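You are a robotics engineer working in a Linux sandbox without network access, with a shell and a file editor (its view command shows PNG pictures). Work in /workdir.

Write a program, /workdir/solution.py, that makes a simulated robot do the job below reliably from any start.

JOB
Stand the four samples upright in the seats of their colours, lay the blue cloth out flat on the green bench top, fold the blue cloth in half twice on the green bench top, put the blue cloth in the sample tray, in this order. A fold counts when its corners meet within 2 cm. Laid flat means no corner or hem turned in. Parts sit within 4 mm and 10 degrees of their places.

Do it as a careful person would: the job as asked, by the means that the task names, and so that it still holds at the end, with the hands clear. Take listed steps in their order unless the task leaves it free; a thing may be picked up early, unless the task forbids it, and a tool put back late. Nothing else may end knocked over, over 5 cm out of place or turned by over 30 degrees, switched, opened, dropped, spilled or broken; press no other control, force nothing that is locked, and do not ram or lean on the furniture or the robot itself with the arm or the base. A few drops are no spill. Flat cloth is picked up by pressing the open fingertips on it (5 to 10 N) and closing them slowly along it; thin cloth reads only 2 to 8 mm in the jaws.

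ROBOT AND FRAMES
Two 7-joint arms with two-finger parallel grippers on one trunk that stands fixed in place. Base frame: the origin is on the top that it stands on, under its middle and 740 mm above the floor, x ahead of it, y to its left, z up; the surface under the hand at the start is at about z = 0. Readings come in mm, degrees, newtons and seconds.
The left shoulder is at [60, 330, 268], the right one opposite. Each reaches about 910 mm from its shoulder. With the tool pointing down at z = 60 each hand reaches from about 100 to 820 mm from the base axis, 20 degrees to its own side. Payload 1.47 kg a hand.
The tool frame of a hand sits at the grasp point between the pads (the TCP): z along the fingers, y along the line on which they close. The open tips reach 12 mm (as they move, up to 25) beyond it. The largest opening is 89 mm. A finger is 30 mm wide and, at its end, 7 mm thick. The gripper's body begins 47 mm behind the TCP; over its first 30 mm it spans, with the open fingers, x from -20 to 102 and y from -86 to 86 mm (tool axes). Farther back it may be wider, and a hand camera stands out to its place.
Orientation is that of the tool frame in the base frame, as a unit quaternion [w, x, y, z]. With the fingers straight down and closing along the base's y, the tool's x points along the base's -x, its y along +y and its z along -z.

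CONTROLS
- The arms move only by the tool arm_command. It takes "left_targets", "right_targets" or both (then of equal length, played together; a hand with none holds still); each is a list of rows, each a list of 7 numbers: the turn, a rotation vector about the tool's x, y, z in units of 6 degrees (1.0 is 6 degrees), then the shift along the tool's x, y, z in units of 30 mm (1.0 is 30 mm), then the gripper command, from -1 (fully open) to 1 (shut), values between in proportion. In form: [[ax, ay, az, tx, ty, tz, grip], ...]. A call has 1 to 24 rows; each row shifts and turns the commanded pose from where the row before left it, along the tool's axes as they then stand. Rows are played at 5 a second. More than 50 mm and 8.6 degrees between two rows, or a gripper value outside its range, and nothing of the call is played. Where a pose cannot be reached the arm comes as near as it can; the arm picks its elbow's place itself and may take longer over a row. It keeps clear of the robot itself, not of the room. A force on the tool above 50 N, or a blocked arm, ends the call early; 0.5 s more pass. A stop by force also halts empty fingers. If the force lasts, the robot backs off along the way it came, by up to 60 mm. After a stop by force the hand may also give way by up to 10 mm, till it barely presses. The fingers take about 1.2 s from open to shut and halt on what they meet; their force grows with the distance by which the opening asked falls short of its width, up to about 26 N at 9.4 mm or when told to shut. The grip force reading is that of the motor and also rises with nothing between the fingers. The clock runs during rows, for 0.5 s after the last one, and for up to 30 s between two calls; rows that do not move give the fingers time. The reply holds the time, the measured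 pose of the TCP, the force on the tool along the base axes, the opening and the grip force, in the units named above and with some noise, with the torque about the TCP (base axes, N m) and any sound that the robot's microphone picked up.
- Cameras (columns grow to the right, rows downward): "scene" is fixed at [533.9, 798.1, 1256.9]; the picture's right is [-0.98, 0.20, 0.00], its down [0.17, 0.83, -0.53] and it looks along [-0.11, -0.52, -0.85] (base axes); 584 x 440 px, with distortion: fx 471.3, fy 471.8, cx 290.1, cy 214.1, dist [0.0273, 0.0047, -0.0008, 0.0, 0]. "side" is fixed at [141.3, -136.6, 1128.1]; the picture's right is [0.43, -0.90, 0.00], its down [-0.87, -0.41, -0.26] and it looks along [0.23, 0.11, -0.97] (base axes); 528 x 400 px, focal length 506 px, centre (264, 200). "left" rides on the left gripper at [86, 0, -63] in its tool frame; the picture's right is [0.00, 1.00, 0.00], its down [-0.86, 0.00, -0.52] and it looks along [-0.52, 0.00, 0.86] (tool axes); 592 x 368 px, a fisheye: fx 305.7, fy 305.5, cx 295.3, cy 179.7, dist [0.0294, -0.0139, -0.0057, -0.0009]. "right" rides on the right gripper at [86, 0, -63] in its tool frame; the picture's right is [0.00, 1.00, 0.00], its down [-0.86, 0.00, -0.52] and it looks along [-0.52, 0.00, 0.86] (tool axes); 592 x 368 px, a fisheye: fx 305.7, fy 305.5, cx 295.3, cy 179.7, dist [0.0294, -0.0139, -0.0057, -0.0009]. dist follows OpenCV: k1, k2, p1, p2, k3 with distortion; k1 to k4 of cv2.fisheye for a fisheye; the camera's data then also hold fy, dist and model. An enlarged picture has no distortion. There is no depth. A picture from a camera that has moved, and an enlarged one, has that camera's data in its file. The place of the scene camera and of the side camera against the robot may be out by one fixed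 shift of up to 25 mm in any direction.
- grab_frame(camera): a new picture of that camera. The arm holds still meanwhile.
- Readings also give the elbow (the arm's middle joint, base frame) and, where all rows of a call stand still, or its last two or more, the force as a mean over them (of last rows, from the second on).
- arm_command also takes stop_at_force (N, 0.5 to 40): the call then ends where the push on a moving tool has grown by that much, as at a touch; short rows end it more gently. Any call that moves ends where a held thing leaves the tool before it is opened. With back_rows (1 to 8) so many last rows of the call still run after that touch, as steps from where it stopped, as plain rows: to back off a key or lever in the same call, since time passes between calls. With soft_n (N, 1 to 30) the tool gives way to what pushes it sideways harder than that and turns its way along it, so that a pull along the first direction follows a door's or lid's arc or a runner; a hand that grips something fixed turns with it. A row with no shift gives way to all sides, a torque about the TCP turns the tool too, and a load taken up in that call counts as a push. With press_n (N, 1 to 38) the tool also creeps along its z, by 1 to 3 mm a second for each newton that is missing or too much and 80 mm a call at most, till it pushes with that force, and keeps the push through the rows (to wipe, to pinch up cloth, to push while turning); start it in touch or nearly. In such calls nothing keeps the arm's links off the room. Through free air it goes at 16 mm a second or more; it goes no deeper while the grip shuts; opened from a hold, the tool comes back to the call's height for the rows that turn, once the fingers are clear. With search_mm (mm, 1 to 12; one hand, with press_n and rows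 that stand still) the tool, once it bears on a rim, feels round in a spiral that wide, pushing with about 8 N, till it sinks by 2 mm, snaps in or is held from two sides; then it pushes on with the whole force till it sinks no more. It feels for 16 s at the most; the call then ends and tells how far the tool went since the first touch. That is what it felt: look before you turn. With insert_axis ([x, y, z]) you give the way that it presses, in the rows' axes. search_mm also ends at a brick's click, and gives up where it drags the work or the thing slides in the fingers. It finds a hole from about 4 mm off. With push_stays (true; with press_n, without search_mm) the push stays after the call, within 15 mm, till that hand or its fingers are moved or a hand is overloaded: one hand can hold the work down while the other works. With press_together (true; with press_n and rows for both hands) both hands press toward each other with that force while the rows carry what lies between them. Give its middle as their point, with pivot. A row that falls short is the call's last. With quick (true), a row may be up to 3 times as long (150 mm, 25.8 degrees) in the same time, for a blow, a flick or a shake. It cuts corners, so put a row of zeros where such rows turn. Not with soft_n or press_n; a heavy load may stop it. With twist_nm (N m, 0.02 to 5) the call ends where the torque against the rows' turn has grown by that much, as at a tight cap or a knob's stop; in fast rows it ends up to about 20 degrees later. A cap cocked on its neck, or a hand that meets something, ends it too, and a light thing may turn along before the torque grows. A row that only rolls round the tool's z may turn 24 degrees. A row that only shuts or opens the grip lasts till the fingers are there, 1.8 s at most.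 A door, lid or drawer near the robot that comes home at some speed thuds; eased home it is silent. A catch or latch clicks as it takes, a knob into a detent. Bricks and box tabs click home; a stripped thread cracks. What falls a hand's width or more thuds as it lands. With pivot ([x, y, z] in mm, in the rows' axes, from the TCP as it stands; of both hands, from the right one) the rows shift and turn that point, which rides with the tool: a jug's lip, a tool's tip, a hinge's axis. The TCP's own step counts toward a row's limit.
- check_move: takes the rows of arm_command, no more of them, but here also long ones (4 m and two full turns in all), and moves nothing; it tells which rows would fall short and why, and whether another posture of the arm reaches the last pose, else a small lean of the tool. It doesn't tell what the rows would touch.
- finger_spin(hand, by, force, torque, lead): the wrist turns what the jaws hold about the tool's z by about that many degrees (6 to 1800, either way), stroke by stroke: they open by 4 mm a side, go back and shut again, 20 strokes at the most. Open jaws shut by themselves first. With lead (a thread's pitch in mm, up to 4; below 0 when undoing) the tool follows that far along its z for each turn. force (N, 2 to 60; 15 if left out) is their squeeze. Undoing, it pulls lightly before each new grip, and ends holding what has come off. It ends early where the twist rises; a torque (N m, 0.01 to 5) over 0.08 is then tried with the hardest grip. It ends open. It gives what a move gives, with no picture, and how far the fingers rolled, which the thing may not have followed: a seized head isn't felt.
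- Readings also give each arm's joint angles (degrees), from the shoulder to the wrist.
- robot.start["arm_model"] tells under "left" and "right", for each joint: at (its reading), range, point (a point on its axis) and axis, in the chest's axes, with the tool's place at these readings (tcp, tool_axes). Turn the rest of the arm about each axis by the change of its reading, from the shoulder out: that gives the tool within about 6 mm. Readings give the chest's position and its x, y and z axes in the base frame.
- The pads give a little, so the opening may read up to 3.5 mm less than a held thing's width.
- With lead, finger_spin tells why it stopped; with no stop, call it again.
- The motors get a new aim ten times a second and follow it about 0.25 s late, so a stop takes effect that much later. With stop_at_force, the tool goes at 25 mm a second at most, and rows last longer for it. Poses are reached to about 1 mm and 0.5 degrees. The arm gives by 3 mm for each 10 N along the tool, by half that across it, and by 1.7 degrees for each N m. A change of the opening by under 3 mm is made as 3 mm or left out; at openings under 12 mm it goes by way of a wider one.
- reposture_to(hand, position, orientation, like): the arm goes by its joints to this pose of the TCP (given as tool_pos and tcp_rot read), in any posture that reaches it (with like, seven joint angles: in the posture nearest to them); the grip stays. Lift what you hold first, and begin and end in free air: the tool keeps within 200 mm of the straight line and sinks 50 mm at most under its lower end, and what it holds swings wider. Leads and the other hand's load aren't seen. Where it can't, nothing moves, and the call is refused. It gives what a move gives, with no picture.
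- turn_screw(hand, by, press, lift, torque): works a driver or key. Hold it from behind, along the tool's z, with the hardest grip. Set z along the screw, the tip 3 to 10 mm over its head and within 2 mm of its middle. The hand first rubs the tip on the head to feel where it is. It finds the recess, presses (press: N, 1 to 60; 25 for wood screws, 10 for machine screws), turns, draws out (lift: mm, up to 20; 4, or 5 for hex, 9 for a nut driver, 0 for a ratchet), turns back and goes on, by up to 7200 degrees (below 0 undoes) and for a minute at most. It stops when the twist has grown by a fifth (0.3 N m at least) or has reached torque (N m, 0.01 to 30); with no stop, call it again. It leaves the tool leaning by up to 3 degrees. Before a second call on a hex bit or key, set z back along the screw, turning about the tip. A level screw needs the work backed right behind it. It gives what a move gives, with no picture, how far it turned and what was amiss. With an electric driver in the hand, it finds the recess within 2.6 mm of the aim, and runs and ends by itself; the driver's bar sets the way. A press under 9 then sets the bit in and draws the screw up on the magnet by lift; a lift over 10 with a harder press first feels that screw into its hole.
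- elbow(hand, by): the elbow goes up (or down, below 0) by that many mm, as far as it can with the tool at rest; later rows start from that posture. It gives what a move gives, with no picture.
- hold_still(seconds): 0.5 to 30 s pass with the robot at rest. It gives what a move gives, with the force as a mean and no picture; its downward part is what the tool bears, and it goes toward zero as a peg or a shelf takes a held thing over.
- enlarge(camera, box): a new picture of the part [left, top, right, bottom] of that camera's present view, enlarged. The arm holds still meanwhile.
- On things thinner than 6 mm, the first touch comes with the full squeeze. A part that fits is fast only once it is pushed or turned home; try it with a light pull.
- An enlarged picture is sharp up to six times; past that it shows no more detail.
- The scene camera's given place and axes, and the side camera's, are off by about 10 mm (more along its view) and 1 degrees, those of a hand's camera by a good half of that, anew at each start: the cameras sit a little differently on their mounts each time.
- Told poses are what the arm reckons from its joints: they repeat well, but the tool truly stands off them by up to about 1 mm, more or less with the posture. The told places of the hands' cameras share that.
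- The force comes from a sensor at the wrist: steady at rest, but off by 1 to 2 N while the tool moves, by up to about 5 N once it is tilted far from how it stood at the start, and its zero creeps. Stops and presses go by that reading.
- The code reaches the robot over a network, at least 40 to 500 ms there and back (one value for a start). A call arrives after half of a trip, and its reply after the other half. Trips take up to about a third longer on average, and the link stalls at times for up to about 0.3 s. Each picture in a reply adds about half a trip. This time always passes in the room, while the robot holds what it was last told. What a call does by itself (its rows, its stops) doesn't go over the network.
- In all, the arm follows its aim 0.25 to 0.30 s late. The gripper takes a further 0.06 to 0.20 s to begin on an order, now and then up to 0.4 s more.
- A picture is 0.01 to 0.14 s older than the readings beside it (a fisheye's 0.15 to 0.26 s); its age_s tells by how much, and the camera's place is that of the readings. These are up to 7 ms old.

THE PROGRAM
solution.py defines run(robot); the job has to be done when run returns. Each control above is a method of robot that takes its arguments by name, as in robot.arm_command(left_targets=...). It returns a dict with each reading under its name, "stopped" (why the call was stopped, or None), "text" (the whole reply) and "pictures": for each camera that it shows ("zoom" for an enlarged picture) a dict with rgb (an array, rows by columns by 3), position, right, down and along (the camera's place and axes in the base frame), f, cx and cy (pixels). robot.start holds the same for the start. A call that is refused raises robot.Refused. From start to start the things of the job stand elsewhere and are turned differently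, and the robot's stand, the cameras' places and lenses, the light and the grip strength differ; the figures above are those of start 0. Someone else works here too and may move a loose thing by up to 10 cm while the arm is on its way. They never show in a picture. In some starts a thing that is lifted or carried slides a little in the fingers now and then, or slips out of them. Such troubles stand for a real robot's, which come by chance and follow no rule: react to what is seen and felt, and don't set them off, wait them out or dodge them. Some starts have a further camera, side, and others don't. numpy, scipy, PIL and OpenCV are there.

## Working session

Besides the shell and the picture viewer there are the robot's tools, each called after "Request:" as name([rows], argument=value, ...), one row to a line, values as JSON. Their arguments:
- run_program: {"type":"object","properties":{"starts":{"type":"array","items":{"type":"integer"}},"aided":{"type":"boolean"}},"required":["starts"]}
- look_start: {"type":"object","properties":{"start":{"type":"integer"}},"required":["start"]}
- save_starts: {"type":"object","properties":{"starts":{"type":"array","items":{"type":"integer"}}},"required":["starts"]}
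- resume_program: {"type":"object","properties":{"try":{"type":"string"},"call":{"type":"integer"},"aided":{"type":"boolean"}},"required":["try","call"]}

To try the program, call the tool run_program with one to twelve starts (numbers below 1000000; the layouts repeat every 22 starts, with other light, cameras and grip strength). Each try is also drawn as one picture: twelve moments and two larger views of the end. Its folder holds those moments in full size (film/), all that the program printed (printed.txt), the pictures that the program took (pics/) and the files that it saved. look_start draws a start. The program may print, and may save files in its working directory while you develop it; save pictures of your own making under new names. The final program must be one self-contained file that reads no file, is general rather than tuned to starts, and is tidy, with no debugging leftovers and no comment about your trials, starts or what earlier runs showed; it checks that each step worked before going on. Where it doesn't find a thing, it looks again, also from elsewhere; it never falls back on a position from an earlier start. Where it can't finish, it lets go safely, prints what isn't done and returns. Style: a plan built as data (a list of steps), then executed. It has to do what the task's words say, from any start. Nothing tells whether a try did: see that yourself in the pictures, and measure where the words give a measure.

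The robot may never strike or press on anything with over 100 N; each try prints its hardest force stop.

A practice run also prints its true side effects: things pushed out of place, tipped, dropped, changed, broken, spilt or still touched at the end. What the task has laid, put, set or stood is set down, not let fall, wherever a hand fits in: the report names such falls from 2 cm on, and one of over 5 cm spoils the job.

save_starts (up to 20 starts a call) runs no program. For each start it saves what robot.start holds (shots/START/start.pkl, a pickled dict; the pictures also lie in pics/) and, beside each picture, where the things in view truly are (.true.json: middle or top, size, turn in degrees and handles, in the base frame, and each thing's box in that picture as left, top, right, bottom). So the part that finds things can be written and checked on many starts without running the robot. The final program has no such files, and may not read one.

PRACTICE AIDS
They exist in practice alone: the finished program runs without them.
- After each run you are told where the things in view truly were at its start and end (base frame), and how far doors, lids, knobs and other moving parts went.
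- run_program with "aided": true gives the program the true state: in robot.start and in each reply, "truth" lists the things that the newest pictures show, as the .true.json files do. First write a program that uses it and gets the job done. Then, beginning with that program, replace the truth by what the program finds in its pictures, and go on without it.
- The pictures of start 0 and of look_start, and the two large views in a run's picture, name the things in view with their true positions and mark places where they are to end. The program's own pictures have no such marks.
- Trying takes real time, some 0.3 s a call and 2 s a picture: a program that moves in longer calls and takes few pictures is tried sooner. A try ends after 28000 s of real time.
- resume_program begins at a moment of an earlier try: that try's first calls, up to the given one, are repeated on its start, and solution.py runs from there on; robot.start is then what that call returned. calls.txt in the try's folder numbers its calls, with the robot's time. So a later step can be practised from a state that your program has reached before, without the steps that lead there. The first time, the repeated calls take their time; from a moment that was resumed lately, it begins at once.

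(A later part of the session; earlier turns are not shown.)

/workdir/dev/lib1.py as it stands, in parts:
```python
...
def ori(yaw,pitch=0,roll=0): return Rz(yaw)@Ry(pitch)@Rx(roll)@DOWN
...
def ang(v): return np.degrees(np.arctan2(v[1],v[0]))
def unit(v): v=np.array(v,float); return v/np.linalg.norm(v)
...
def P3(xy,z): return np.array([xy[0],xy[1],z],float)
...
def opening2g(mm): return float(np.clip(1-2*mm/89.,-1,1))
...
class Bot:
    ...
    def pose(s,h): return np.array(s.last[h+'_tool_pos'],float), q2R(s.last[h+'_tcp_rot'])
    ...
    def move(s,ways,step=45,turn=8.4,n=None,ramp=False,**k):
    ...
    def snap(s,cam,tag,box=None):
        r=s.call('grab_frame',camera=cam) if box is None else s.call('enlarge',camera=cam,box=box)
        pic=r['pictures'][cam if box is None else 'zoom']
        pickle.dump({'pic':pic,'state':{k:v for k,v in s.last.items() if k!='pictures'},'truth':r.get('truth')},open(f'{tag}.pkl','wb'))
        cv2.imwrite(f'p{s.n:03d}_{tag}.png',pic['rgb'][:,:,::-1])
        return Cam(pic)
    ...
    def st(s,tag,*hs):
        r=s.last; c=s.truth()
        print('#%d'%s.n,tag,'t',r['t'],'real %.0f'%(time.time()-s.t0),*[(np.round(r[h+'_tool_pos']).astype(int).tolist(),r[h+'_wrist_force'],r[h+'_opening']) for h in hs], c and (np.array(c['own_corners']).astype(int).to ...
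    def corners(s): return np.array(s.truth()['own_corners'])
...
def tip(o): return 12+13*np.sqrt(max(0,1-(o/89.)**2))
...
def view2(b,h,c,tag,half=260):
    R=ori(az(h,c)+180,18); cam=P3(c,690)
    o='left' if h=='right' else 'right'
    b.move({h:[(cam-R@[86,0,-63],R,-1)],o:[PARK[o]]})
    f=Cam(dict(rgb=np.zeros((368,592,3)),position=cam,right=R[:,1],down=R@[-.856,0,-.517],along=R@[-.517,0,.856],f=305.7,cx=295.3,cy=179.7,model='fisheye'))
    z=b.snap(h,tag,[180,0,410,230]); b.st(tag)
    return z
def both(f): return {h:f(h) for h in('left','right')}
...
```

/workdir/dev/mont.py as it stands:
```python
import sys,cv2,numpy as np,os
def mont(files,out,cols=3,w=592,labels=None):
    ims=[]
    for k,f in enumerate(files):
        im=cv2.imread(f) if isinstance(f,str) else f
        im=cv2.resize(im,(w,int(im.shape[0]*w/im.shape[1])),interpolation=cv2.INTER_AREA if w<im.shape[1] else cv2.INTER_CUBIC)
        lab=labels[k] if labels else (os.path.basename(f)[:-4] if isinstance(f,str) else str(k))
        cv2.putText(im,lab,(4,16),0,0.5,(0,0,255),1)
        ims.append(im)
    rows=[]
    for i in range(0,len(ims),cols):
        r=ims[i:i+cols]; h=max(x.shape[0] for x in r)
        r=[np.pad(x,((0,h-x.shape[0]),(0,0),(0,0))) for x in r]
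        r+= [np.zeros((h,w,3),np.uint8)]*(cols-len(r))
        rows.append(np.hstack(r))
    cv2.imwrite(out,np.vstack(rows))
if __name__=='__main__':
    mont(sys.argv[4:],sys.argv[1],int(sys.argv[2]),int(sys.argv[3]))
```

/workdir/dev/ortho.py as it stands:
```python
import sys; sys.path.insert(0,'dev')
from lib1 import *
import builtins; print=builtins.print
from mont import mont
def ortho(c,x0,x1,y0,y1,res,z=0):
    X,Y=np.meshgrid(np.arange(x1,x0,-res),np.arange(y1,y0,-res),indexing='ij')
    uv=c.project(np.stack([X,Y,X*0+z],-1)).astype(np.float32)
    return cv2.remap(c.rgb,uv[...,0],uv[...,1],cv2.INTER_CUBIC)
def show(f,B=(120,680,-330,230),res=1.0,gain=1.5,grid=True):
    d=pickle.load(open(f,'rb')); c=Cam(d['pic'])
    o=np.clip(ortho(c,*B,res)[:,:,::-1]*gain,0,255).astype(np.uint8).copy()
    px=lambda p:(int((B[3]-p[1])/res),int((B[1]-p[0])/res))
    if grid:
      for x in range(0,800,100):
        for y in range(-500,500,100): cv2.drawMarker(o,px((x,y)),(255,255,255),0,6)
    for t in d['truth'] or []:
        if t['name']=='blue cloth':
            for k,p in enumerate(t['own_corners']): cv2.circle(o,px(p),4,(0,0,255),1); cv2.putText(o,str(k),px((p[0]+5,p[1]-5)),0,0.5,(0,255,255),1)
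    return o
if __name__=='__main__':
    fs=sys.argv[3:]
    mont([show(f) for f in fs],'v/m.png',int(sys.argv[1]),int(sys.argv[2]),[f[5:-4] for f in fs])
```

```bash
cd /workdir; python3 - <<'E'
s=open('dev/lib1.py').read()
s+='''
def pinch4(b,spots,width=44,force=6,n=6,fast=False):
    """spots: hand -> (point of the inner pad's face, inward direction, R)"""
    g=opening2g(width)
    b.move({h:[(P3(p-d*width/2,90),R,g),(P3(p-d*width/2,tip(width)+3),R,g)] for h,(p,d,R) in spots.items()})
    b.move({h:[(None,None,g)] for h in spots},n=2,press_n=force)
    b.move({h:[(b.pose(h)[0]+P3(d*(width-2)/2,0),None,1)] for h,(p,d,R) in spots.items()},n=n,ramp=True,press_n=force); b.st('pinched',*spots)
S={'left':1,'right':-1}
'''
open('dev/lib1.py','w').write(s)
E
cat > dev/e7.py <<'E'
def run(robot):
    b=Bot(robot); C=b.corners()[:,:2]
    e=unit(C[2]-C[3]); n=np.array([e[1],-e[0]])
    c={'left':C[2],'right':C[3]}; d=both(lambda h:-S[h]*e)
    yc=-30; p=both(lambda h:c[h]+40*d[h]+10*n)
    pinch4(b,both(lambda h:(p[h],d[h],ori(ang(n)+180))))
    e=312/2-40
    b.move(both(lambda h:[(P3(p[h]+[40,0],150),None),([520,yc+S[h]*e,410],ori(180)),([575,yc+S[h]*e,405],None)]),step=35); b.st('hang','left','right')
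    b.move(both(lambda h:[([510,yc+S[h]*e,345],None),([270,yc+S[h]*e,60],None),([215,yc+S[h]*e,30],None)]),step=30); b.st('laid','left','right')
    b.snap('left','a'); b.snap('right','b')
    b.move(both(lambda h:[(b.pose(h)[0]+[0,S[h]*20,-2],None,opening2g(44))]),n=4,ramp=True); b.st('opened','left','right')
    b.snap('left','c'); b.snap('right','d')
    b.move(both(lambda h:[(b.pose(h)[0]+[0,10*S[h],5],None),(b.pose(h)[0]+[0,10*S[h],150],None)]))
    view2(b,'right',[390,-30],'v')
E
cat dev/lib1.py dev/e7.py > solution.py
cat > dev/lg.sh <<'E'
R=${1:-$(ls -d runs/* | tail -1)}; echo $R; sed -E 's/ real [0-9]*//; s/, /,/g; s/np.float64//g; s/\[-?[0-9]+\.[0-9],-?[0-9]+\.[0-9],-?[0-9]+\.[0-9]\],//g' $R/log.txt
E
```

```text
(no output)
```

Request:
resume_program(try="runs/007_start0", call=32, aided=true)

```text
start 0: the program ran to its end; ended at 98 s after 13 calls; force stops 0; side effects: none; picture: runs/010_start0/film.png
truly, at the start (base frame, mm): green handle middle [409.0, 406.0, 30.0], turned -18.0 degrees; red runner middle [374.0, 317.0, 20.0], turned -18.0 degrees; brass ferrule middle [287.0, 341.0, 27.0], turned -18.0 degrees; black end cap middle [322.0, 429.0, 16.0], turned -18.0 degrees; blue cloth middle [226.0, -231.0, 23.0], its own corners [[221.0, -230.0, 1.0], [271.0, -331.0, 24.0], [280.0, -272.0, 63.0], [128.0, -118.0, 2.0]], 22% lying open; green bench top top [345.0, 95.0, 0.0], turned -90.0 degrees; sample tray top [352.0, 393.0, 4.0], turned -18.0 degrees; sample tray middle [343.0, 365.0, 14.0], turned -18.0 degrees
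truly, at the end (base frame, mm): green handle middle [409.0, 406.0, 30.0], turned -18.0 degrees; red runner middle [374.0, 317.0, 20.0], turned -18.0 degrees; brass ferrule middle [287.0, 341.0, 27.0], turned -18.0 degrees; black end cap middle [322.0, 429.0, 16.0], turned -18.0 degrees; blue cloth middle [394.0, -29.0, 3.0], its own corners [[592.0, -175.0, 1.0], [533.0, 101.0, 1.0], [221.0, 115.0, 15.0], [205.0, -165.0, 1.0]], 89% lying open; green bench top top [345.0, 95.0, 0.0], turned -90.0 degrees; sample tray top [352.0, 393.0, 4.0], turned -18.0 degrees; sample tray middle [343.0, 365.0, 14.0], turned -18.0 degrees
```

```bash
cd /workdir; R=$(ls -d runs/* | tail -1); sh dev/lg.sh;  python3 dev/ortho.py 1 600 $R/v.pkl; cp v/m.png v/o.png; python3 dev/mont.py v/m.png 3 480 $R/p*_[a-d].png v/o.png; tail -3 $R/calls.txt
```

```text
runs/010_start0
#3 pinched t 80.8 ([222,-2,26],4.0) ([306,-220,26],4.4) ([[531,-149,1],[541,126,1],[226,-1,17],[296,-225,2]],0.8,17.0)
#4 hang t 85.5 ([574,85,404],2.4) ([572,-144,403],2.0) ([[571,-165,40],[566,113,73],[578,86,394],[560,-145,379]],0.14,395.0)
#5 laid t 90.0 ([216,85,30],2.4) ([216,-147,29],2.0) ([[592,-175,1],[533,101,1],[219,85,21],[206,-147,5]],0.86,25.0)
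#8 opened t 92.7 ([215,104,28],44.0) ([217,-166,27],44.4) ([[592,-175,1],[533,101,1],[221,111,14],[205,-165,1]],0.89,25.0)
#13 v t 98.1 ([[592,-175,1],[533,101,1],[221,115,15],[205,-165,1]],0.89,24.0)
43 95.0 s arm_command
44 98.1 s arm_command
45 98.2 s enlarge
```

View /workdir/v/m.png

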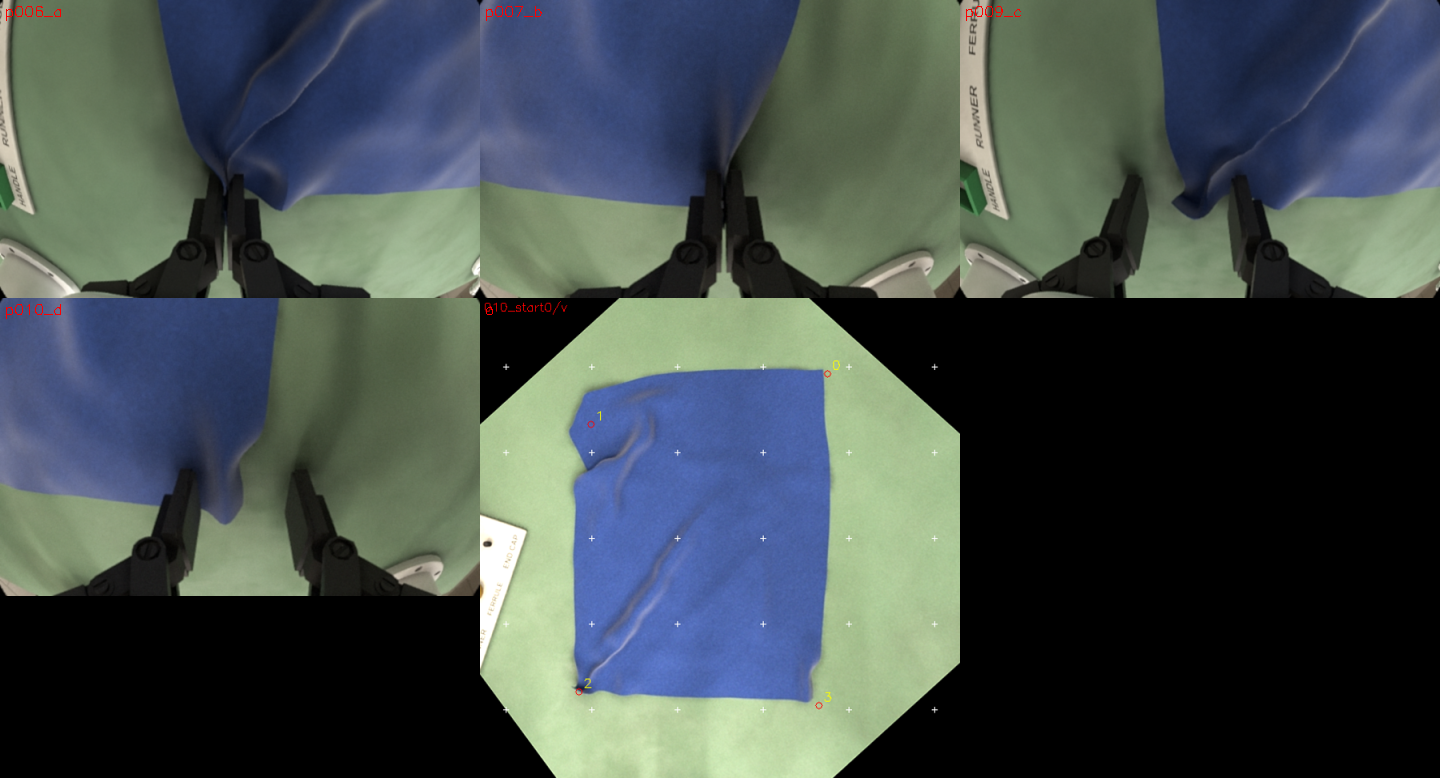

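```bash
cd /workdir; cat > dev/e8.py <<'E'
def run(robot):
    b=Bot(robot); C=b.corners()[:,:2]
    e=unit(C[2]-C[3]); n=np.array([e[1],-e[0]])
    c={'left':C[2],'right':C[3]}
    yc=-10; p=both(lambda h:c[h]-S[h]*11*e+32*n)
    pinch4(b,both(lambda h:(p[h],n,ori(ang(n)+90*S[h]))),width=36)
    e=np.linalg.norm(p['left']-p['right'])/2+2
    R=both(lambda h:ori(90*S[h]))
    b.move(both(lambda h:[(P3(p[h]+[40,0],150),None),([260,yc+S[h]*e,410],R[h]),([140,yc+S[h]*e,415],None)]),step=35); b.st('hang','left','right')
    b.snap('side','s')
    b.move(both(lambda h:[([200,yc+S[h]*e,370],None),([500,yc+S[h]*e,60],None),([550,yc+S[h]*e,30],None)]),step=30); b.st('laid','left','right')
    b.snap('left','a'); b.snap('right','b')
    b.move(both(lambda h:[(b.pose(h)[0]+[12,0,-1],None,opening2g(30))]),n=4,ramp=True); b.st('opened','left','right')
    b.snap('left','c'); b.snap('right','d')
    b.move(both(lambda h:[(b.pose(h)[0]+[35,0,0],None),(b.pose(h)[0]+[35,0,150],None)]),step=20); b.st('wiped')
    view2(b,'right',[390,-10],'v')
E
cat dev/lib1.py dev/e8.py > solution.py
```

```text
(no output)
```

Request:
resume_program(try="runs/007_start0", call=32, aided=true)

```text
start 0: the program ran to its end; ended at 99 s after 14 calls; force stops 0; side effects: none; picture: runs/011_start0/film.png
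truly, at the start (base frame, mm): green handle middle [409.0, 406.0, 30.0], turned -18.0 degrees; red runner middle [374.0, 317.0, 20.0], turned -18.0 degrees; brass ferrule middle [287.0, 341.0, 27.0], turned -18.0 degrees; black end cap middle [322.0, 429.0, 16.0], turned -18.0 degrees; blue cloth middle [226.0, -231.0, 23.0], its own corners [[221.0, -230.0, 1.0], [271.0, -331.0, 24.0], [280.0, -272.0, 63.0], [128.0, -118.0, 2.0]], 22% lying open; green bench top top [345.0, 95.0, 0.0], turned -90.0 degrees; sample tray top [352.0, 393.0, 4.0], turned -18.0 degrees; sample tray middle [343.0, 365.0, 14.0], turned -18.0 degrees
truly, at the end (base frame, mm): green handle middle [409.0, 406.0, 30.0], turned -18.0 degrees; red runner middle [374.0, 317.0, 20.0], turned -18.0 degrees; brass ferrule middle [287.0, 341.0, 27.0], turned -18.0 degrees; black end cap middle [322.0, 429.0, 16.0], turned -18.0 degrees; blue cloth middle [387.0, -11.0, 1.0], its own corners [[191.0, -157.0, 4.0], [219.0, 129.0, 14.0], [578.0, 144.0, 1.0], [575.0, -167.0, 12.0]], 96% lying open; green bench top top [345.0, 95.0, 0.0], turned -90.0 degrees; sample tray top [352.0, 393.0, 4.0], turned -18.0 degrees; sample tray middle [343.0, 365.0, 14.0], turned -18.0 degrees
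```

```bash
cd /workdir; R=$(ls -d runs/* | tail -1); sh dev/lg.sh;  python3 dev/ortho.py 1 600 $R/v.pkl; cp v/m.png v/o.png; python3 dev/mont.py v/m.png 3 480 $R/p*_[a-ds].png v/o.png; tail -1 $R/calls.txt
```

```text
runs/011_start0
#3 pinched t 80.4 ([233,30,26],2.0) ([333,-238,26],2.4) ([[531,-149,1],[543,126,1],[229,42,11],[337,-248,1]],0.79,17.0)
#4 hang t 84.4 ([140,136,412],2.0) ([141,-156,413],2.4) ([[113,-161,29],[93,122,46],[140,146,397],[141,-167,388]],0.11,403.0)
#6 laid t 89.9 ([549,136,31],2.0) ([548,-157,29],2.4) ([[191,-157,4],[219,129,14],[549,147,16],[548,-168,4]],0.89,19.0)
#9 opened t 91.6 ([560,138,30],29.6) ([560,-157,28],29.6) ([[191,-157,4],[219,129,14],[574,142,13],[567,-167,16]],0.94,16.0)
#12 wiped t 94.7 ([[191,-157,4],[219,129,14],[578,144,1],[575,-167,12]],0.96,14.0)
#14 v t 98.5 ([[191,-157,4],[219,129,14],[578,144,1],[575,-167,12]],0.96,14.0)
46 98.6 s enlarge
```

View /workdir/v/m.png

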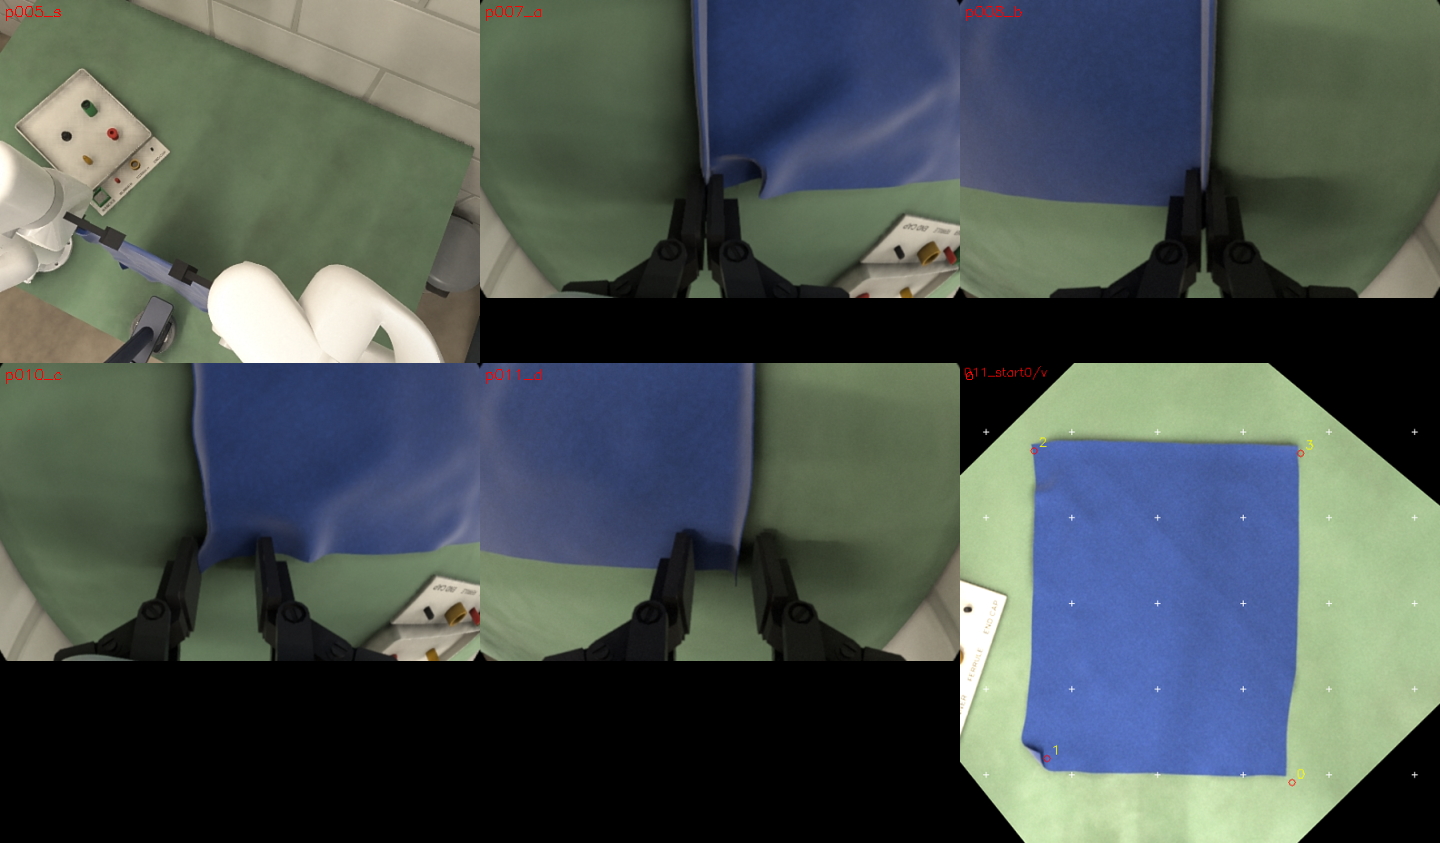

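```bash
cd /workdir && ls && ls dev runs && cat dev/lib1.py
```

```text
dev
pics
runs
shots
solution.py
start0
v
dev:
e1.py
e2.py
e3.py
e4.py
e5.py
e6.py
e7.py
e8.py
lg.sh
lib0.py
lib1.py
mont.py
ortho.py
t1.py

runs:
002_start1
004_start0
005_start0
006_start0
006_start15
006_start20
006_start21
007_start0
007_start14
007_start15
007_start2
007_start20
007_start21
007_start5
007_start6
008_start0
009_start0
010_start0
011_start0
import numpy as np, cv2, pickle, time, os
from scipy.spatial.transform import Rotation as Rot

def print(*a):
    open('log.txt','a').write(' '.join(str(x) for x in a)+'\n')
DOWN=np.diag([-1.,1.,-1.])
SH={'left':np.array([60.,330.]),'right':np.array([60.,-330.])}
def q2R(q): return Rot.from_quat([q[1],q[2],q[3],q[0]]).as_matrix()
def Rz(a): return Rot.from_euler('z',a,degrees=True).as_matrix()
def Ry(a): return Rot.from_euler('y',a,degrees=True).as_matrix()
def Rx(a): return Rot.from_euler('x',a,degrees=True).as_matrix()
def ori(yaw,pitch=0,roll=0): return Rz(yaw)@Ry(pitch)@Rx(roll)@DOWN
def wrap(a): return (a+180)%360-180
def ang(v): return np.degrees(np.arctan2(v[1],v[0]))
def unit(v): v=np.array(v,float); return v/np.linalg.norm(v)
def dirv(a): return np.array([np.cos(np.radians(a)),np.sin(np.radians(a))])
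def P3(xy,z): return np.array([xy[0],xy[1],z],float)
def split(R):
    z=R[:,2]; ax=np.cross([0,0,-1.],z); s=np.linalg.norm(ax)
    lean=ax/s*np.arctan2(s,-z[2]) if s>1e-9 else np.zeros(3)
    M=Rot.from_rotvec(-lean).as_matrix()@R@DOWN
    return ang(M[:,0]),lean
def join(yaw,lean): return Rot.from_rotvec(lean).as_matrix()@Rz(yaw)@DOWN
def az(h,p,R=None):
    w=np.array(p[:2],float)
    if R is not None: w=w-250*R[:2,2]
    return ang(w-SH[h])
def relyaw(h,p,yaw): return (yaw-az(h,p))%360
def best_yaw(h,p,yaw,period=180):
    c=[yaw+k*period for k in range(int(360/period))]
    return min(c,key=lambda y:abs(relyaw(h,p,y)-180))
def opening2g(mm): return float(np.clip(1-2*mm/89.,-1,1))
class Cam:
    def __init__(s,pic):
        s.rgb=pic['rgb']; s.p=np.array(pic['position'],float); s.R=np.array([pic['right'],pic['down'],pic['along']],float).T
        s.f=np.array([pic['f'],pic.get('fy',pic['f'])]); s.c=np.array([pic['cx'],pic['cy']]); s.model=pic.get('model'); s.d=np.array(pic.get('dist',[0]*5),float)
    def project(s,P):
        q=(np.asarray(P,float)-s.p)@s.R
        if s.model=='fisheye':
            r=np.hypot(q[...,0],q[...,1])+1e-9; t=np.arctan2(r,q[...,2]); t2=t*t
            m=q[...,:2]*(t*(1+t2*(s.d[0]+t2*(s.d[1]+t2*(s.d[2]+t2*s.d[3]))))/r)[...,None]
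        else:
            m=q[...,:2]/np.maximum(q[...,2:],1e-3); r2=(m*m).sum(-1,keepdims=True)
            m=m*(1+s.d[0]*r2+s.d[1]*r2*r2)
        return m*s.f+s.c
    def ray(s,uv):
        m=(np.asarray(uv,float)-s.c)/s.f; r=np.linalg.norm(m,axis=-1,keepdims=True)+1e-12; t=r.copy()
        if s.model=='fisheye':
            for _ in range(8): t2=t*t; t=r/(1+t2*(s.d[0]+t2*(s.d[1]+t2*(s.d[2]+t2*s.d[3]))))
            v=np.concatenate([m/r*np.sin(t),np.cos(t)],-1)
        else:
            for _ in range(8): t=r/(1+s.d[0]*t*t+s.d[1]*t**4)
            v=np.concatenate([m/r*t,np.ones_like(t)],-1)
        v=v@s.R.T
        return v/np.linalg.norm(v,axis=-1,keepdims=True)
    def plane(s,uv,z=0):
        v=s.ray(uv); return s.p+v*((z-s.p[2])/v[...,2:])
    def box(s,c,half):
        uv=s.project(np.array([[c[0]+a*half,c[1]+b*half,c[2]] for a,b in((1,0),(0,1),(-1,0),(0,-1))]))
        H,W=s.rgb.shape[:2]
        return [int(max(0,uv[:,0].min())),int(max(0,uv[:,1].min())),int(min(W,uv[:,0].max())),int(min(H,uv[:,1].max()))]
class Bot:
    def __init__(s,robot):
        s.r=robot; s.last=robot.start; s.grip={'left':-1.,'right':-1.}; s.n=0; s.t0=time.time()
        for h in s.grip:
            o=robot.start[h+'_opening']
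            s.grip[h]=1. if robot.start[h+'_grasp_force']>8 or o<3 else opening2g(o)
    def pose(s,h): return np.array(s.last[h+'_tool_pos'],float), q2R(s.last[h+'_tcp_rot'])
    def call(s,name,**k):
        r=getattr(s.r,name)(**k); s.n+=1
        if 'left_tool_pos' in r: s.last=r
        return r
    def path(s,h,way):
        p,R=s.pose(h); yaw,lean=split(R); j7=s.last[h+'_joint angles'][6]
        guess=az(h,p,R)+(180+j7 if h=='left' else 180-j7)
        yaw=guess+wrap(yaw-guess)
        out=[np.r_[p,yaw,lean,s.grip[h]]]
        for w in way:
            v=out[-1].copy()
            if w[0] is not None: v[:3]=w[0]
            if len(w)>1 and w[1] is not None:
                y,v[4:7]=split(w[1]); a=az(h,v[:3],w[1]); v[3]=a+(y-a)%360
            if len(w)>2: v[7]=w[2]
            out.append(v)
        return out
    def count(s,a,b,step,turn):
        return max(1,int(np.ceil(max(np.linalg.norm(b[:3]-a[:3])/step,(abs(b[3]-a[3])+np.degrees(np.linalg.norm(b[4:7]-a[4:7])))/turn)-1e-6)))
    def move(s,ways,step=45,turn=8.4,n=None,ramp=False,**k):
        paths={h:s.path(h,w) for h,w in ways.items()}; m=len(next(iter(paths.values())))
        rows={h:[] for h in ways}
        for i in range(m-1):
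            c=n or max(s.count(P[i],P[i+1],step,turn) for P in paths.values())
            for h,P in paths.items():
                for j in range(c):
                    a=P[i]+(P[i+1]-P[i])*j/c; b=P[i]+(P[i+1]-P[i])*(j+1)/c
                    Ra=join(a[3],a[4:7]); Rb=join(b[3],b[4:7])
                    rows[h].append([*map(float,Rot.from_matrix(Ra.T@Rb).as_rotvec(degrees=True)/6),*map(float,Ra.T@(b[:3]-a[:3])/30),float(b[7] if ramp else P[i+1][7])])
        for h,P in paths.items(): s.grip[h]=P[-1][7]
        N=len(rows[h])
        for i in range(0,N,24):
            r=s.call('arm_command',**{h+'_targets':rows[h][i:i+24] for h in rows},**k)
            if r['stopped']:
                if 'stop_at_force' not in k: print('stopped',r['stopped'])
                break
        else:
            for h,P in paths.items():
                e=np.linalg.norm(s.pose(h)[0]-P[-1][:3])
                if e>8 and 'press_n' not in k: print('  short by %.0f'%e,h,s.last[h+'_joint angles'])
        return r
    def go(s,h,*way,**k): return s.move({h:list(way)},**k)
    def snap(s,cam,tag,box=None):
        r=s.call('grab_frame',camera=cam) if box is None else s.call('enlarge',camera=cam,box=box)
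        pic=r['pictures'][cam if box is None else 'zoom']
        pickle.dump({'pic':pic,'state':{k:v for k,v in s.last.items() if k!='pictures'},'truth':r.get('truth')},open(f'{tag}.pkl','wb'))
        cv2.imwrite(f'p{s.n:03d}_{tag}.png',pic['rgb'][:,:,::-1])
        return Cam(pic)
    def truth(s,name='blue cloth',key='centre'):
        for t in s.last.get('truth',[]):
            if t['name']==name and key in t: return t
    def st(s,tag,*hs):
        r=s.last; c=s.truth()
        print('#%d'%s.n,tag,'t',r['t'],'real %.0f'%(time.time()-s.t0),*[(np.round(r[h+'_tool_pos']).astype(int).tolist(),r[h+'_wrist_force'],r[h+'_opening']) for h in hs], c and (np.array(c['own_corners']).astype(int).tolist(),c['lies_open'],c['top_z']))
    def corners(s): return np.array(s.truth()['own_corners'])
    def view(s,h,c,tag,height=560,half=260,yaw=None):
        a=az(h,c); yaw=a+180 if yaw is None else yaw
        R=ori(yaw,18); cam=P3(c,height)
        s.go(h,(cam-R@[86,0,-63],R,-1))
        f=s.snap(h,tag+'_f')
        z=s.snap(h,tag,f.box(P3(c,0),half))
        return f,z
def tip(o): return 12+13*np.sqrt(max(0,1-(o/89.)**2))
def pinch(b,spots,width=40,force=7):
    g=opening2g(width)
    b.move({h:[(P3(p,90),R,g),(P3(p,tip(width)+8),R,g)] for h,(p,R) in spots.items()})
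    b.move({h:[(None,None,g)] for h in spots},n=4,press_n=force); b.st('pressed',*spots)
    b.move({h:[(None,None,1)] for h in spots},n=8,ramp=True,press_n=force); b.st('pinched',*spots)

def blue(rgb):
    f=cv2.GaussianBlur(rgb.astype(np.float32),(0,0),0.8)
    return (f[...,2]-f[...,1])/(f.sum(-1)+30)
def outline(cam,z=2):
    m=(blue(cam.rgb)>0.02).astype(np.uint8)
    m=cv2.morphologyEx(m,cv2.MORPH_OPEN,np.ones((2,2),np.uint8))
    cs,_=cv2.findContours(m,cv2.RETR_EXTERNAL,cv2.CHAIN_APPROX_NONE)
    c=max(cs,key=cv2.contourArea)[:,0].astype(float)
    return cam.plane(c,z)[:,:2]
PARK={'left':([300,480,330],ori(210)),'right':([300,-480,330],ori(150))}
def inward(O,p,r=40):
    X,Y=np.meshgrid(np.arange(-r,r+1,4),np.arange(-r,r+1,4)); G=np.c_[X.ravel(),Y.ravel()]; G=G[np.hypot(*G.T)<=r]
    ins=np.array([cv2.pointPolygonTest(O.astype(np.float32),tuple(map(float,p+g)),False)>0 for g in G])
    return unit(G[ins].mean(0)), ins.mean()*360
def pinch2(b,spots,width=34,force=6,drift=0.5):
    """spots: hand -> (centre at the start, inward direction, R)"""
    g=opening2g(width)
    b.move({h:[(P3(p,90),R,g),(P3(p,tip(width)+3),R,g)] for h,(p,d,R) in spots.items()})
    b.move({h:[(None,None,g)] for h in spots},n=2,press_n=force); b.st('pressed',*spots)
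    b.move({h:[(b.pose(h)[0]+P3(d*drift*(width-2)/2,0),None,1)] for h,(p,d,R) in spots.items()},n=6,ramp=True,press_n=force); b.st('pinched',*spots)
def hang_lay(b,h,L=420,release=True):
    p,_=b.pose(h)
    b.go(h,(P3(p,200),None),([390,100,440],None)); b.st('up',h)
    b.go(h,([390,60,330],None),([390,100-L*0.95,32],None),step=30); b.st('laid',h)
    if release:
        b.go(h,(None,None,0),(b.pose(h)[0]+[0,-20,10],None),(b.pose(h)[0]+[0,-20,100],None),step=25)
def stretch_lay(b,yc=-30,yaws=(135,225)):
    pl,pr=b.pose('left')[0],b.pose('right')[0]; D=np.linalg.norm(pl-pr); a0=ang(pl-pr); m=(pl+pr)/2
    b.move({'left':[(P3(pl,150),None)],'right':[(P3(pr,150),None)]})
    W={'left':[],'right':[]}; D2=min(D,250)
    Rl,Rr=b.pose('left')[1],b.pose('right')[1]
    for t in (0.5,1):
        c=m[:2]+(np.array([330,yc])-m[:2])*t; u=dirv(a0+(90-a0)*t)*(D+(D2-D)*t)/2
        W['left'].append((P3(c+u,150+210*t),ori(yaws[0]) if t==1 else None)); W['right'].append((P3(c-u,150+210*t),ori(yaws[1]) if t==1 else None))
    b.move(W); b.st('lifted','left','right')
    r=b.move({'left':[([330,yc+215,360],None)],'right':[([330,yc-215,360],None)]},step=4.5,stop_at_force=3); 
    b.st('stretched','left','right'); 
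    pl,pr=b.pose('left')[0],b.pose('right')[0]; D=np.linalg.norm(pl-pr); print('D',D,r['stopped'])
    b.snap('scene','hang',Cam(b.r.start['pictures']['scene']).box([330,yc,220],330) if 'pictures' in b.r.start and 'scene' in b.r.start['pictures'] else None)
    e=D/2-4
    b.move({h:[([190,yc+s*e,350],None),([240,yc+s*e,290],None),([500,yc+s*e,50],None),([540,yc+s*e,29],None)] for h,s in(('left',1),('right',-1))},step=30); b.st('laid2','left','right')
    b.move({h:[(None,None,opening2g(30))] for h in ('left','right')}); b.st('opened','left','right')
    b.move({h:[(b.pose(h)[0]+[15,s*15,0],None),(b.pose(h)[0]+[15,s*15,100],None)] for h,s in(('left',1),('right',-1))},step=25)
    return D

def view2(b,h,c,tag,half=260):
    R=ori(az(h,c)+180,18); cam=P3(c,690)
    o='left' if h=='right' else 'right'
    b.move({h:[(cam-R@[86,0,-63],R,-1)],o:[PARK[o]]})
    f=Cam(dict(rgb=np.zeros((368,592,3)),position=cam,right=R[:,1],down=R@[-.856,0,-.517],along=R@[-.517,0,.856],f=305.7,cx=295.3,cy=179.7,model='fisheye'))
    z=b.snap(h,tag,[180,0,410,230]); b.st(tag)
    return z
def both(f): return {h:f(h) for h in('left','right')}
def pick_yaw(h,pts,yaws):
    best=max((0,180),key=lambda o:min(180-abs(relyaw(h,pts[0],yaws[0]+o)+(y-yaws[0])-(az(h,p)-az(h,pts[0]))-180) for p,y in zip(pts,yaws)))
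    return best
def pinch3(b,spots,width=42,force=6,n=8):
    g=opening2g(width)
    b.move({h:[(P3(p,90),R,g),(P3(p,tip(width)+3),R,g)] for h,(p,R) in spots.items()})
    b.move({h:[(None,None,g)] for h in spots},n=2,press_n=force)
    b.move({h:[(None,None,1)] for h in spots},n=n,ramp=True,press_n=force); b.st('pinched',*spots)

def pinch4(b,spots,width=44,force=6,n=6,fast=False):
    """spots: hand -> (point of the inner pad's face, inward direction, R)"""
    g=opening2g(width)
    b.move({h:[(P3(p-d*width/2,90),R,g),(P3(p-d*width/2,tip(width)+3),R,g)] for h,(p,d,R) in spots.items()})
    b.move({h:[(None,None,g)] for h in spots},n=2,press_n=force)
    b.move({h:[(b.pose(h)[0]+P3(d*(width-2)/2,0),None,1)] for h,(p,d,R) in spots.items()},n=n,ramp=True,press_n=force); b.st('pinched',*spots)
S={'left':1,'right':-1}
```

```bash
cd /workdir && cat dev/e8.py && cat dev/lg.sh dev/ortho.py dev/mont.py && sh dev/lg.sh | tail -60
```

```text
def run(robot):
    b=Bot(robot); C=b.corners()[:,:2]
    e=unit(C[2]-C[3]); n=np.array([e[1],-e[0]])
    c={'left':C[2],'right':C[3]}
    yc=-10; p=both(lambda h:c[h]-S[h]*11*e+32*n)
    pinch4(b,both(lambda h:(p[h],n,ori(ang(n)+90*S[h]))),width=36)
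    e=np.linalg.norm(p['left']-p['right'])/2+2
    R=both(lambda h:ori(90*S[h]))
    b.move(both(lambda h:[(P3(p[h]+[40,0],150),None),([260,yc+S[h]*e,410],R[h]),([140,yc+S[h]*e,415],None)]),step=35); b.st('hang','left','right')
    b.snap('side','s')
    b.move(both(lambda h:[([200,yc+S[h]*e,370],None),([500,yc+S[h]*e,60],None),([550,yc+S[h]*e,30],None)]),step=30); b.st('laid','left','right')
    b.snap('left','a'); b.snap('right','b')
    b.move(both(lambda h:[(b.pose(h)[0]+[12,0,-1],None,opening2g(30))]),n=4,ramp=True); b.st('opened','left','right')
    b.snap('left','c'); b.snap('right','d')
    b.move(both(lambda h:[(b.pose(h)[0]+[35,0,0],None),(b.pose(h)[0]+[35,0,150],None)]),step=20); b.st('wiped')
    view2(b,'right',[390,-10],'v')
R=${1:-$(ls -d runs/* | tail -1)}; echo $R; sed -E 's/ real [0-9]*//; s/, /,/g; s/np.float64//g; s/\[-?[0-9]+\.[0-9],-?[0-9]+\.[0-9],-?[0-9]+\.[0-9]\],//g' $R/log.txt
import sys; sys.path.insert(0,'dev')
from lib1 import *
import builtins; print=builtins.print
from mont import mont
def ortho(c,x0,x1,y0,y1,res,z=0):
    X,Y=np.meshgrid(np.arange(x1,x0,-res),np.arange(y1,y0,-res),indexing='ij')
    uv=c.project(np.stack([X,Y,X*0+z],-1)).astype(np.float32)
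    return cv2.remap(c.rgb,uv[...,0],uv[...,1],cv2.INTER_CUBIC)
def show(f,B=(120,680,-330,230),res=1.0,gain=1.5,grid=True):
    d=pickle.load(open(f,'rb')); c=Cam(d['pic'])
    o=np.clip(ortho(c,*B,res)[:,:,::-1]*gain,0,255).astype(np.uint8).copy()
    px=lambda p:(int((B[3]-p[1])/res),int((B[1]-p[0])/res))
    if grid:
      for x in range(0,800,100):
        for y in range(-500,500,100): cv2.drawMarker(o,px((x,y)),(255,255,255),0,6)
    for t in d['truth'] or []:
        if t['name']=='blue cloth':
            for k,p in enumerate(t['own_corners']): cv2.circle(o,px(p),4,(0,0,255),1); cv2.putText(o,str(k),px((p[0]+5,p[1]-5)),0,0.5,(0,255,255),1)
    return o
if __name__=='__main__':
    fs=sys.argv[3:]
    mont([show(f) for f in fs],'v/m.png',int(sys.argv[1]),int(sys.argv[2]),[f[5:-4] for f in fs])
import sys,cv2,numpy as np,os
def mont(files,out,cols=3,w=592,labels=None):
    ims=[]
    for k,f in enumerate(files):
        im=cv2.imread(f) if isinstance(f,str) else f
        im=cv2.resize(im,(w,int(im.shape[0]*w/im.shape[1])),interpolation=cv2.INTER_AREA if w<im.shape[1] else cv2.INTER_CUBIC)
        lab=labels[k] if labels else (os.path.basename(f)[:-4] if isinstance(f,str) else str(k))
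        cv2.putText(im,lab,(4,16),0,0.5,(0,0,255),1)
        ims.append(im)
    rows=[]
    for i in range(0,len(ims),cols):
        r=ims[i:i+cols]; h=max(x.shape[0] for x in r)
        r=[np.pad(x,((0,h-x.shape[0]),(0,0),(0,0))) for x in r]
        r+= [np.zeros((h,w,3),np.uint8)]*(cols-len(r))
        rows.append(np.hstack(r))
    cv2.imwrite(out,np.vstack(rows))
if __name__=='__main__':
    mont(sys.argv[4:],sys.argv[1],int(sys.argv[2]),int(sys.argv[3]))
runs/011_start0
#3 pinched t 80.4 ([233,30,26],2.0) ([333,-238,26],2.4) ([[531,-149,1],[543,126,1],[229,42,11],[337,-248,1]],0.79,17.0)
#4 hang t 84.4 ([140,136,412],2.0) ([141,-156,413],2.4) ([[113,-161,29],[93,122,46],[140,146,397],[141,-167,388]],0.11,403.0)
#6 laid t 89.9 ([549,136,31],2.0) ([548,-157,29],2.4) ([[191,-157,4],[219,129,14],[549,147,16],[548,-168,4]],0.89,19.0)
#9 opened t 91.6 ([560,138,30],29.6) ([560,-157,28],29.6) ([[191,-157,4],[219,129,14],[574,142,13],[567,-167,16]],0.94,16.0)
#12 wiped t 94.7 ([[191,-157,4],[219,129,14],[578,144,1],[575,-167,12]],0.96,14.0)
#14 v t 98.5 ([[191,-157,4],[219,129,14],[578,144,1],[575,-167,12]],0.96,14.0)
```

View /workdir/start0/pics/000_scene.png

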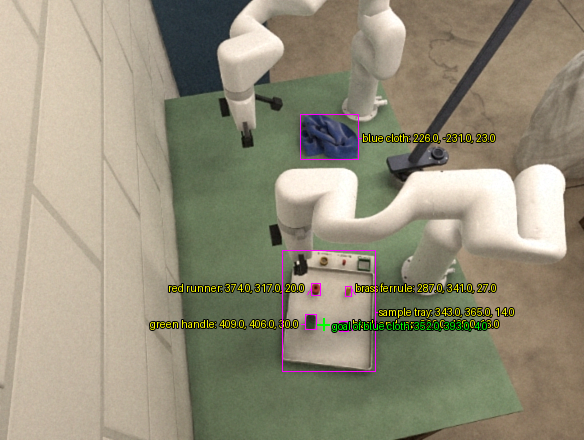

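```bash
cd /workdir && ls runs/011_start0 && cat runs/011_start0/calls.txt | tail -20 && python dev/ortho.py 1 700 runs/011_start0/v.pkl && cat start0/pics/000_side.true.json 2>/dev/null | head -50; ls start0/pics
```

```text
a.pkl
b.pkl
c.pkl
calls.txt
d.pkl
film
film.png
log.txt
p005_s.png
p007_a.png
p008_b.png
p010_c.png
p011_d.png
p014_v.png
pics
printed.txt
s.pkl
solution.py
v.pkl
27 65.4 s arm_command
28 67.1 s arm_command
29 70.7 s arm_command
30 73.4 s arm_command
31 73.5 s grab_frame
32 73.6 s enlarge
33 77.1 s arm_command
34 78.1 s arm_command
35 80.4 s arm_command
36 84.4 s arm_command
37 84.5 s grab_frame
38 89.9 s arm_command
39 90.0 s grab_frame
40 90.1 s grab_frame
41 91.6 s arm_command
42 91.7 s grab_frame
43 91.8 s grab_frame
44 94.7 s arm_command
45 98.5 s arm_command
46 98.6 s enlarge
000_left.json
000_left.png
000_right.json
000_right.png
000_scene.json
000_scene.png
000_side.json
000_side.png
```

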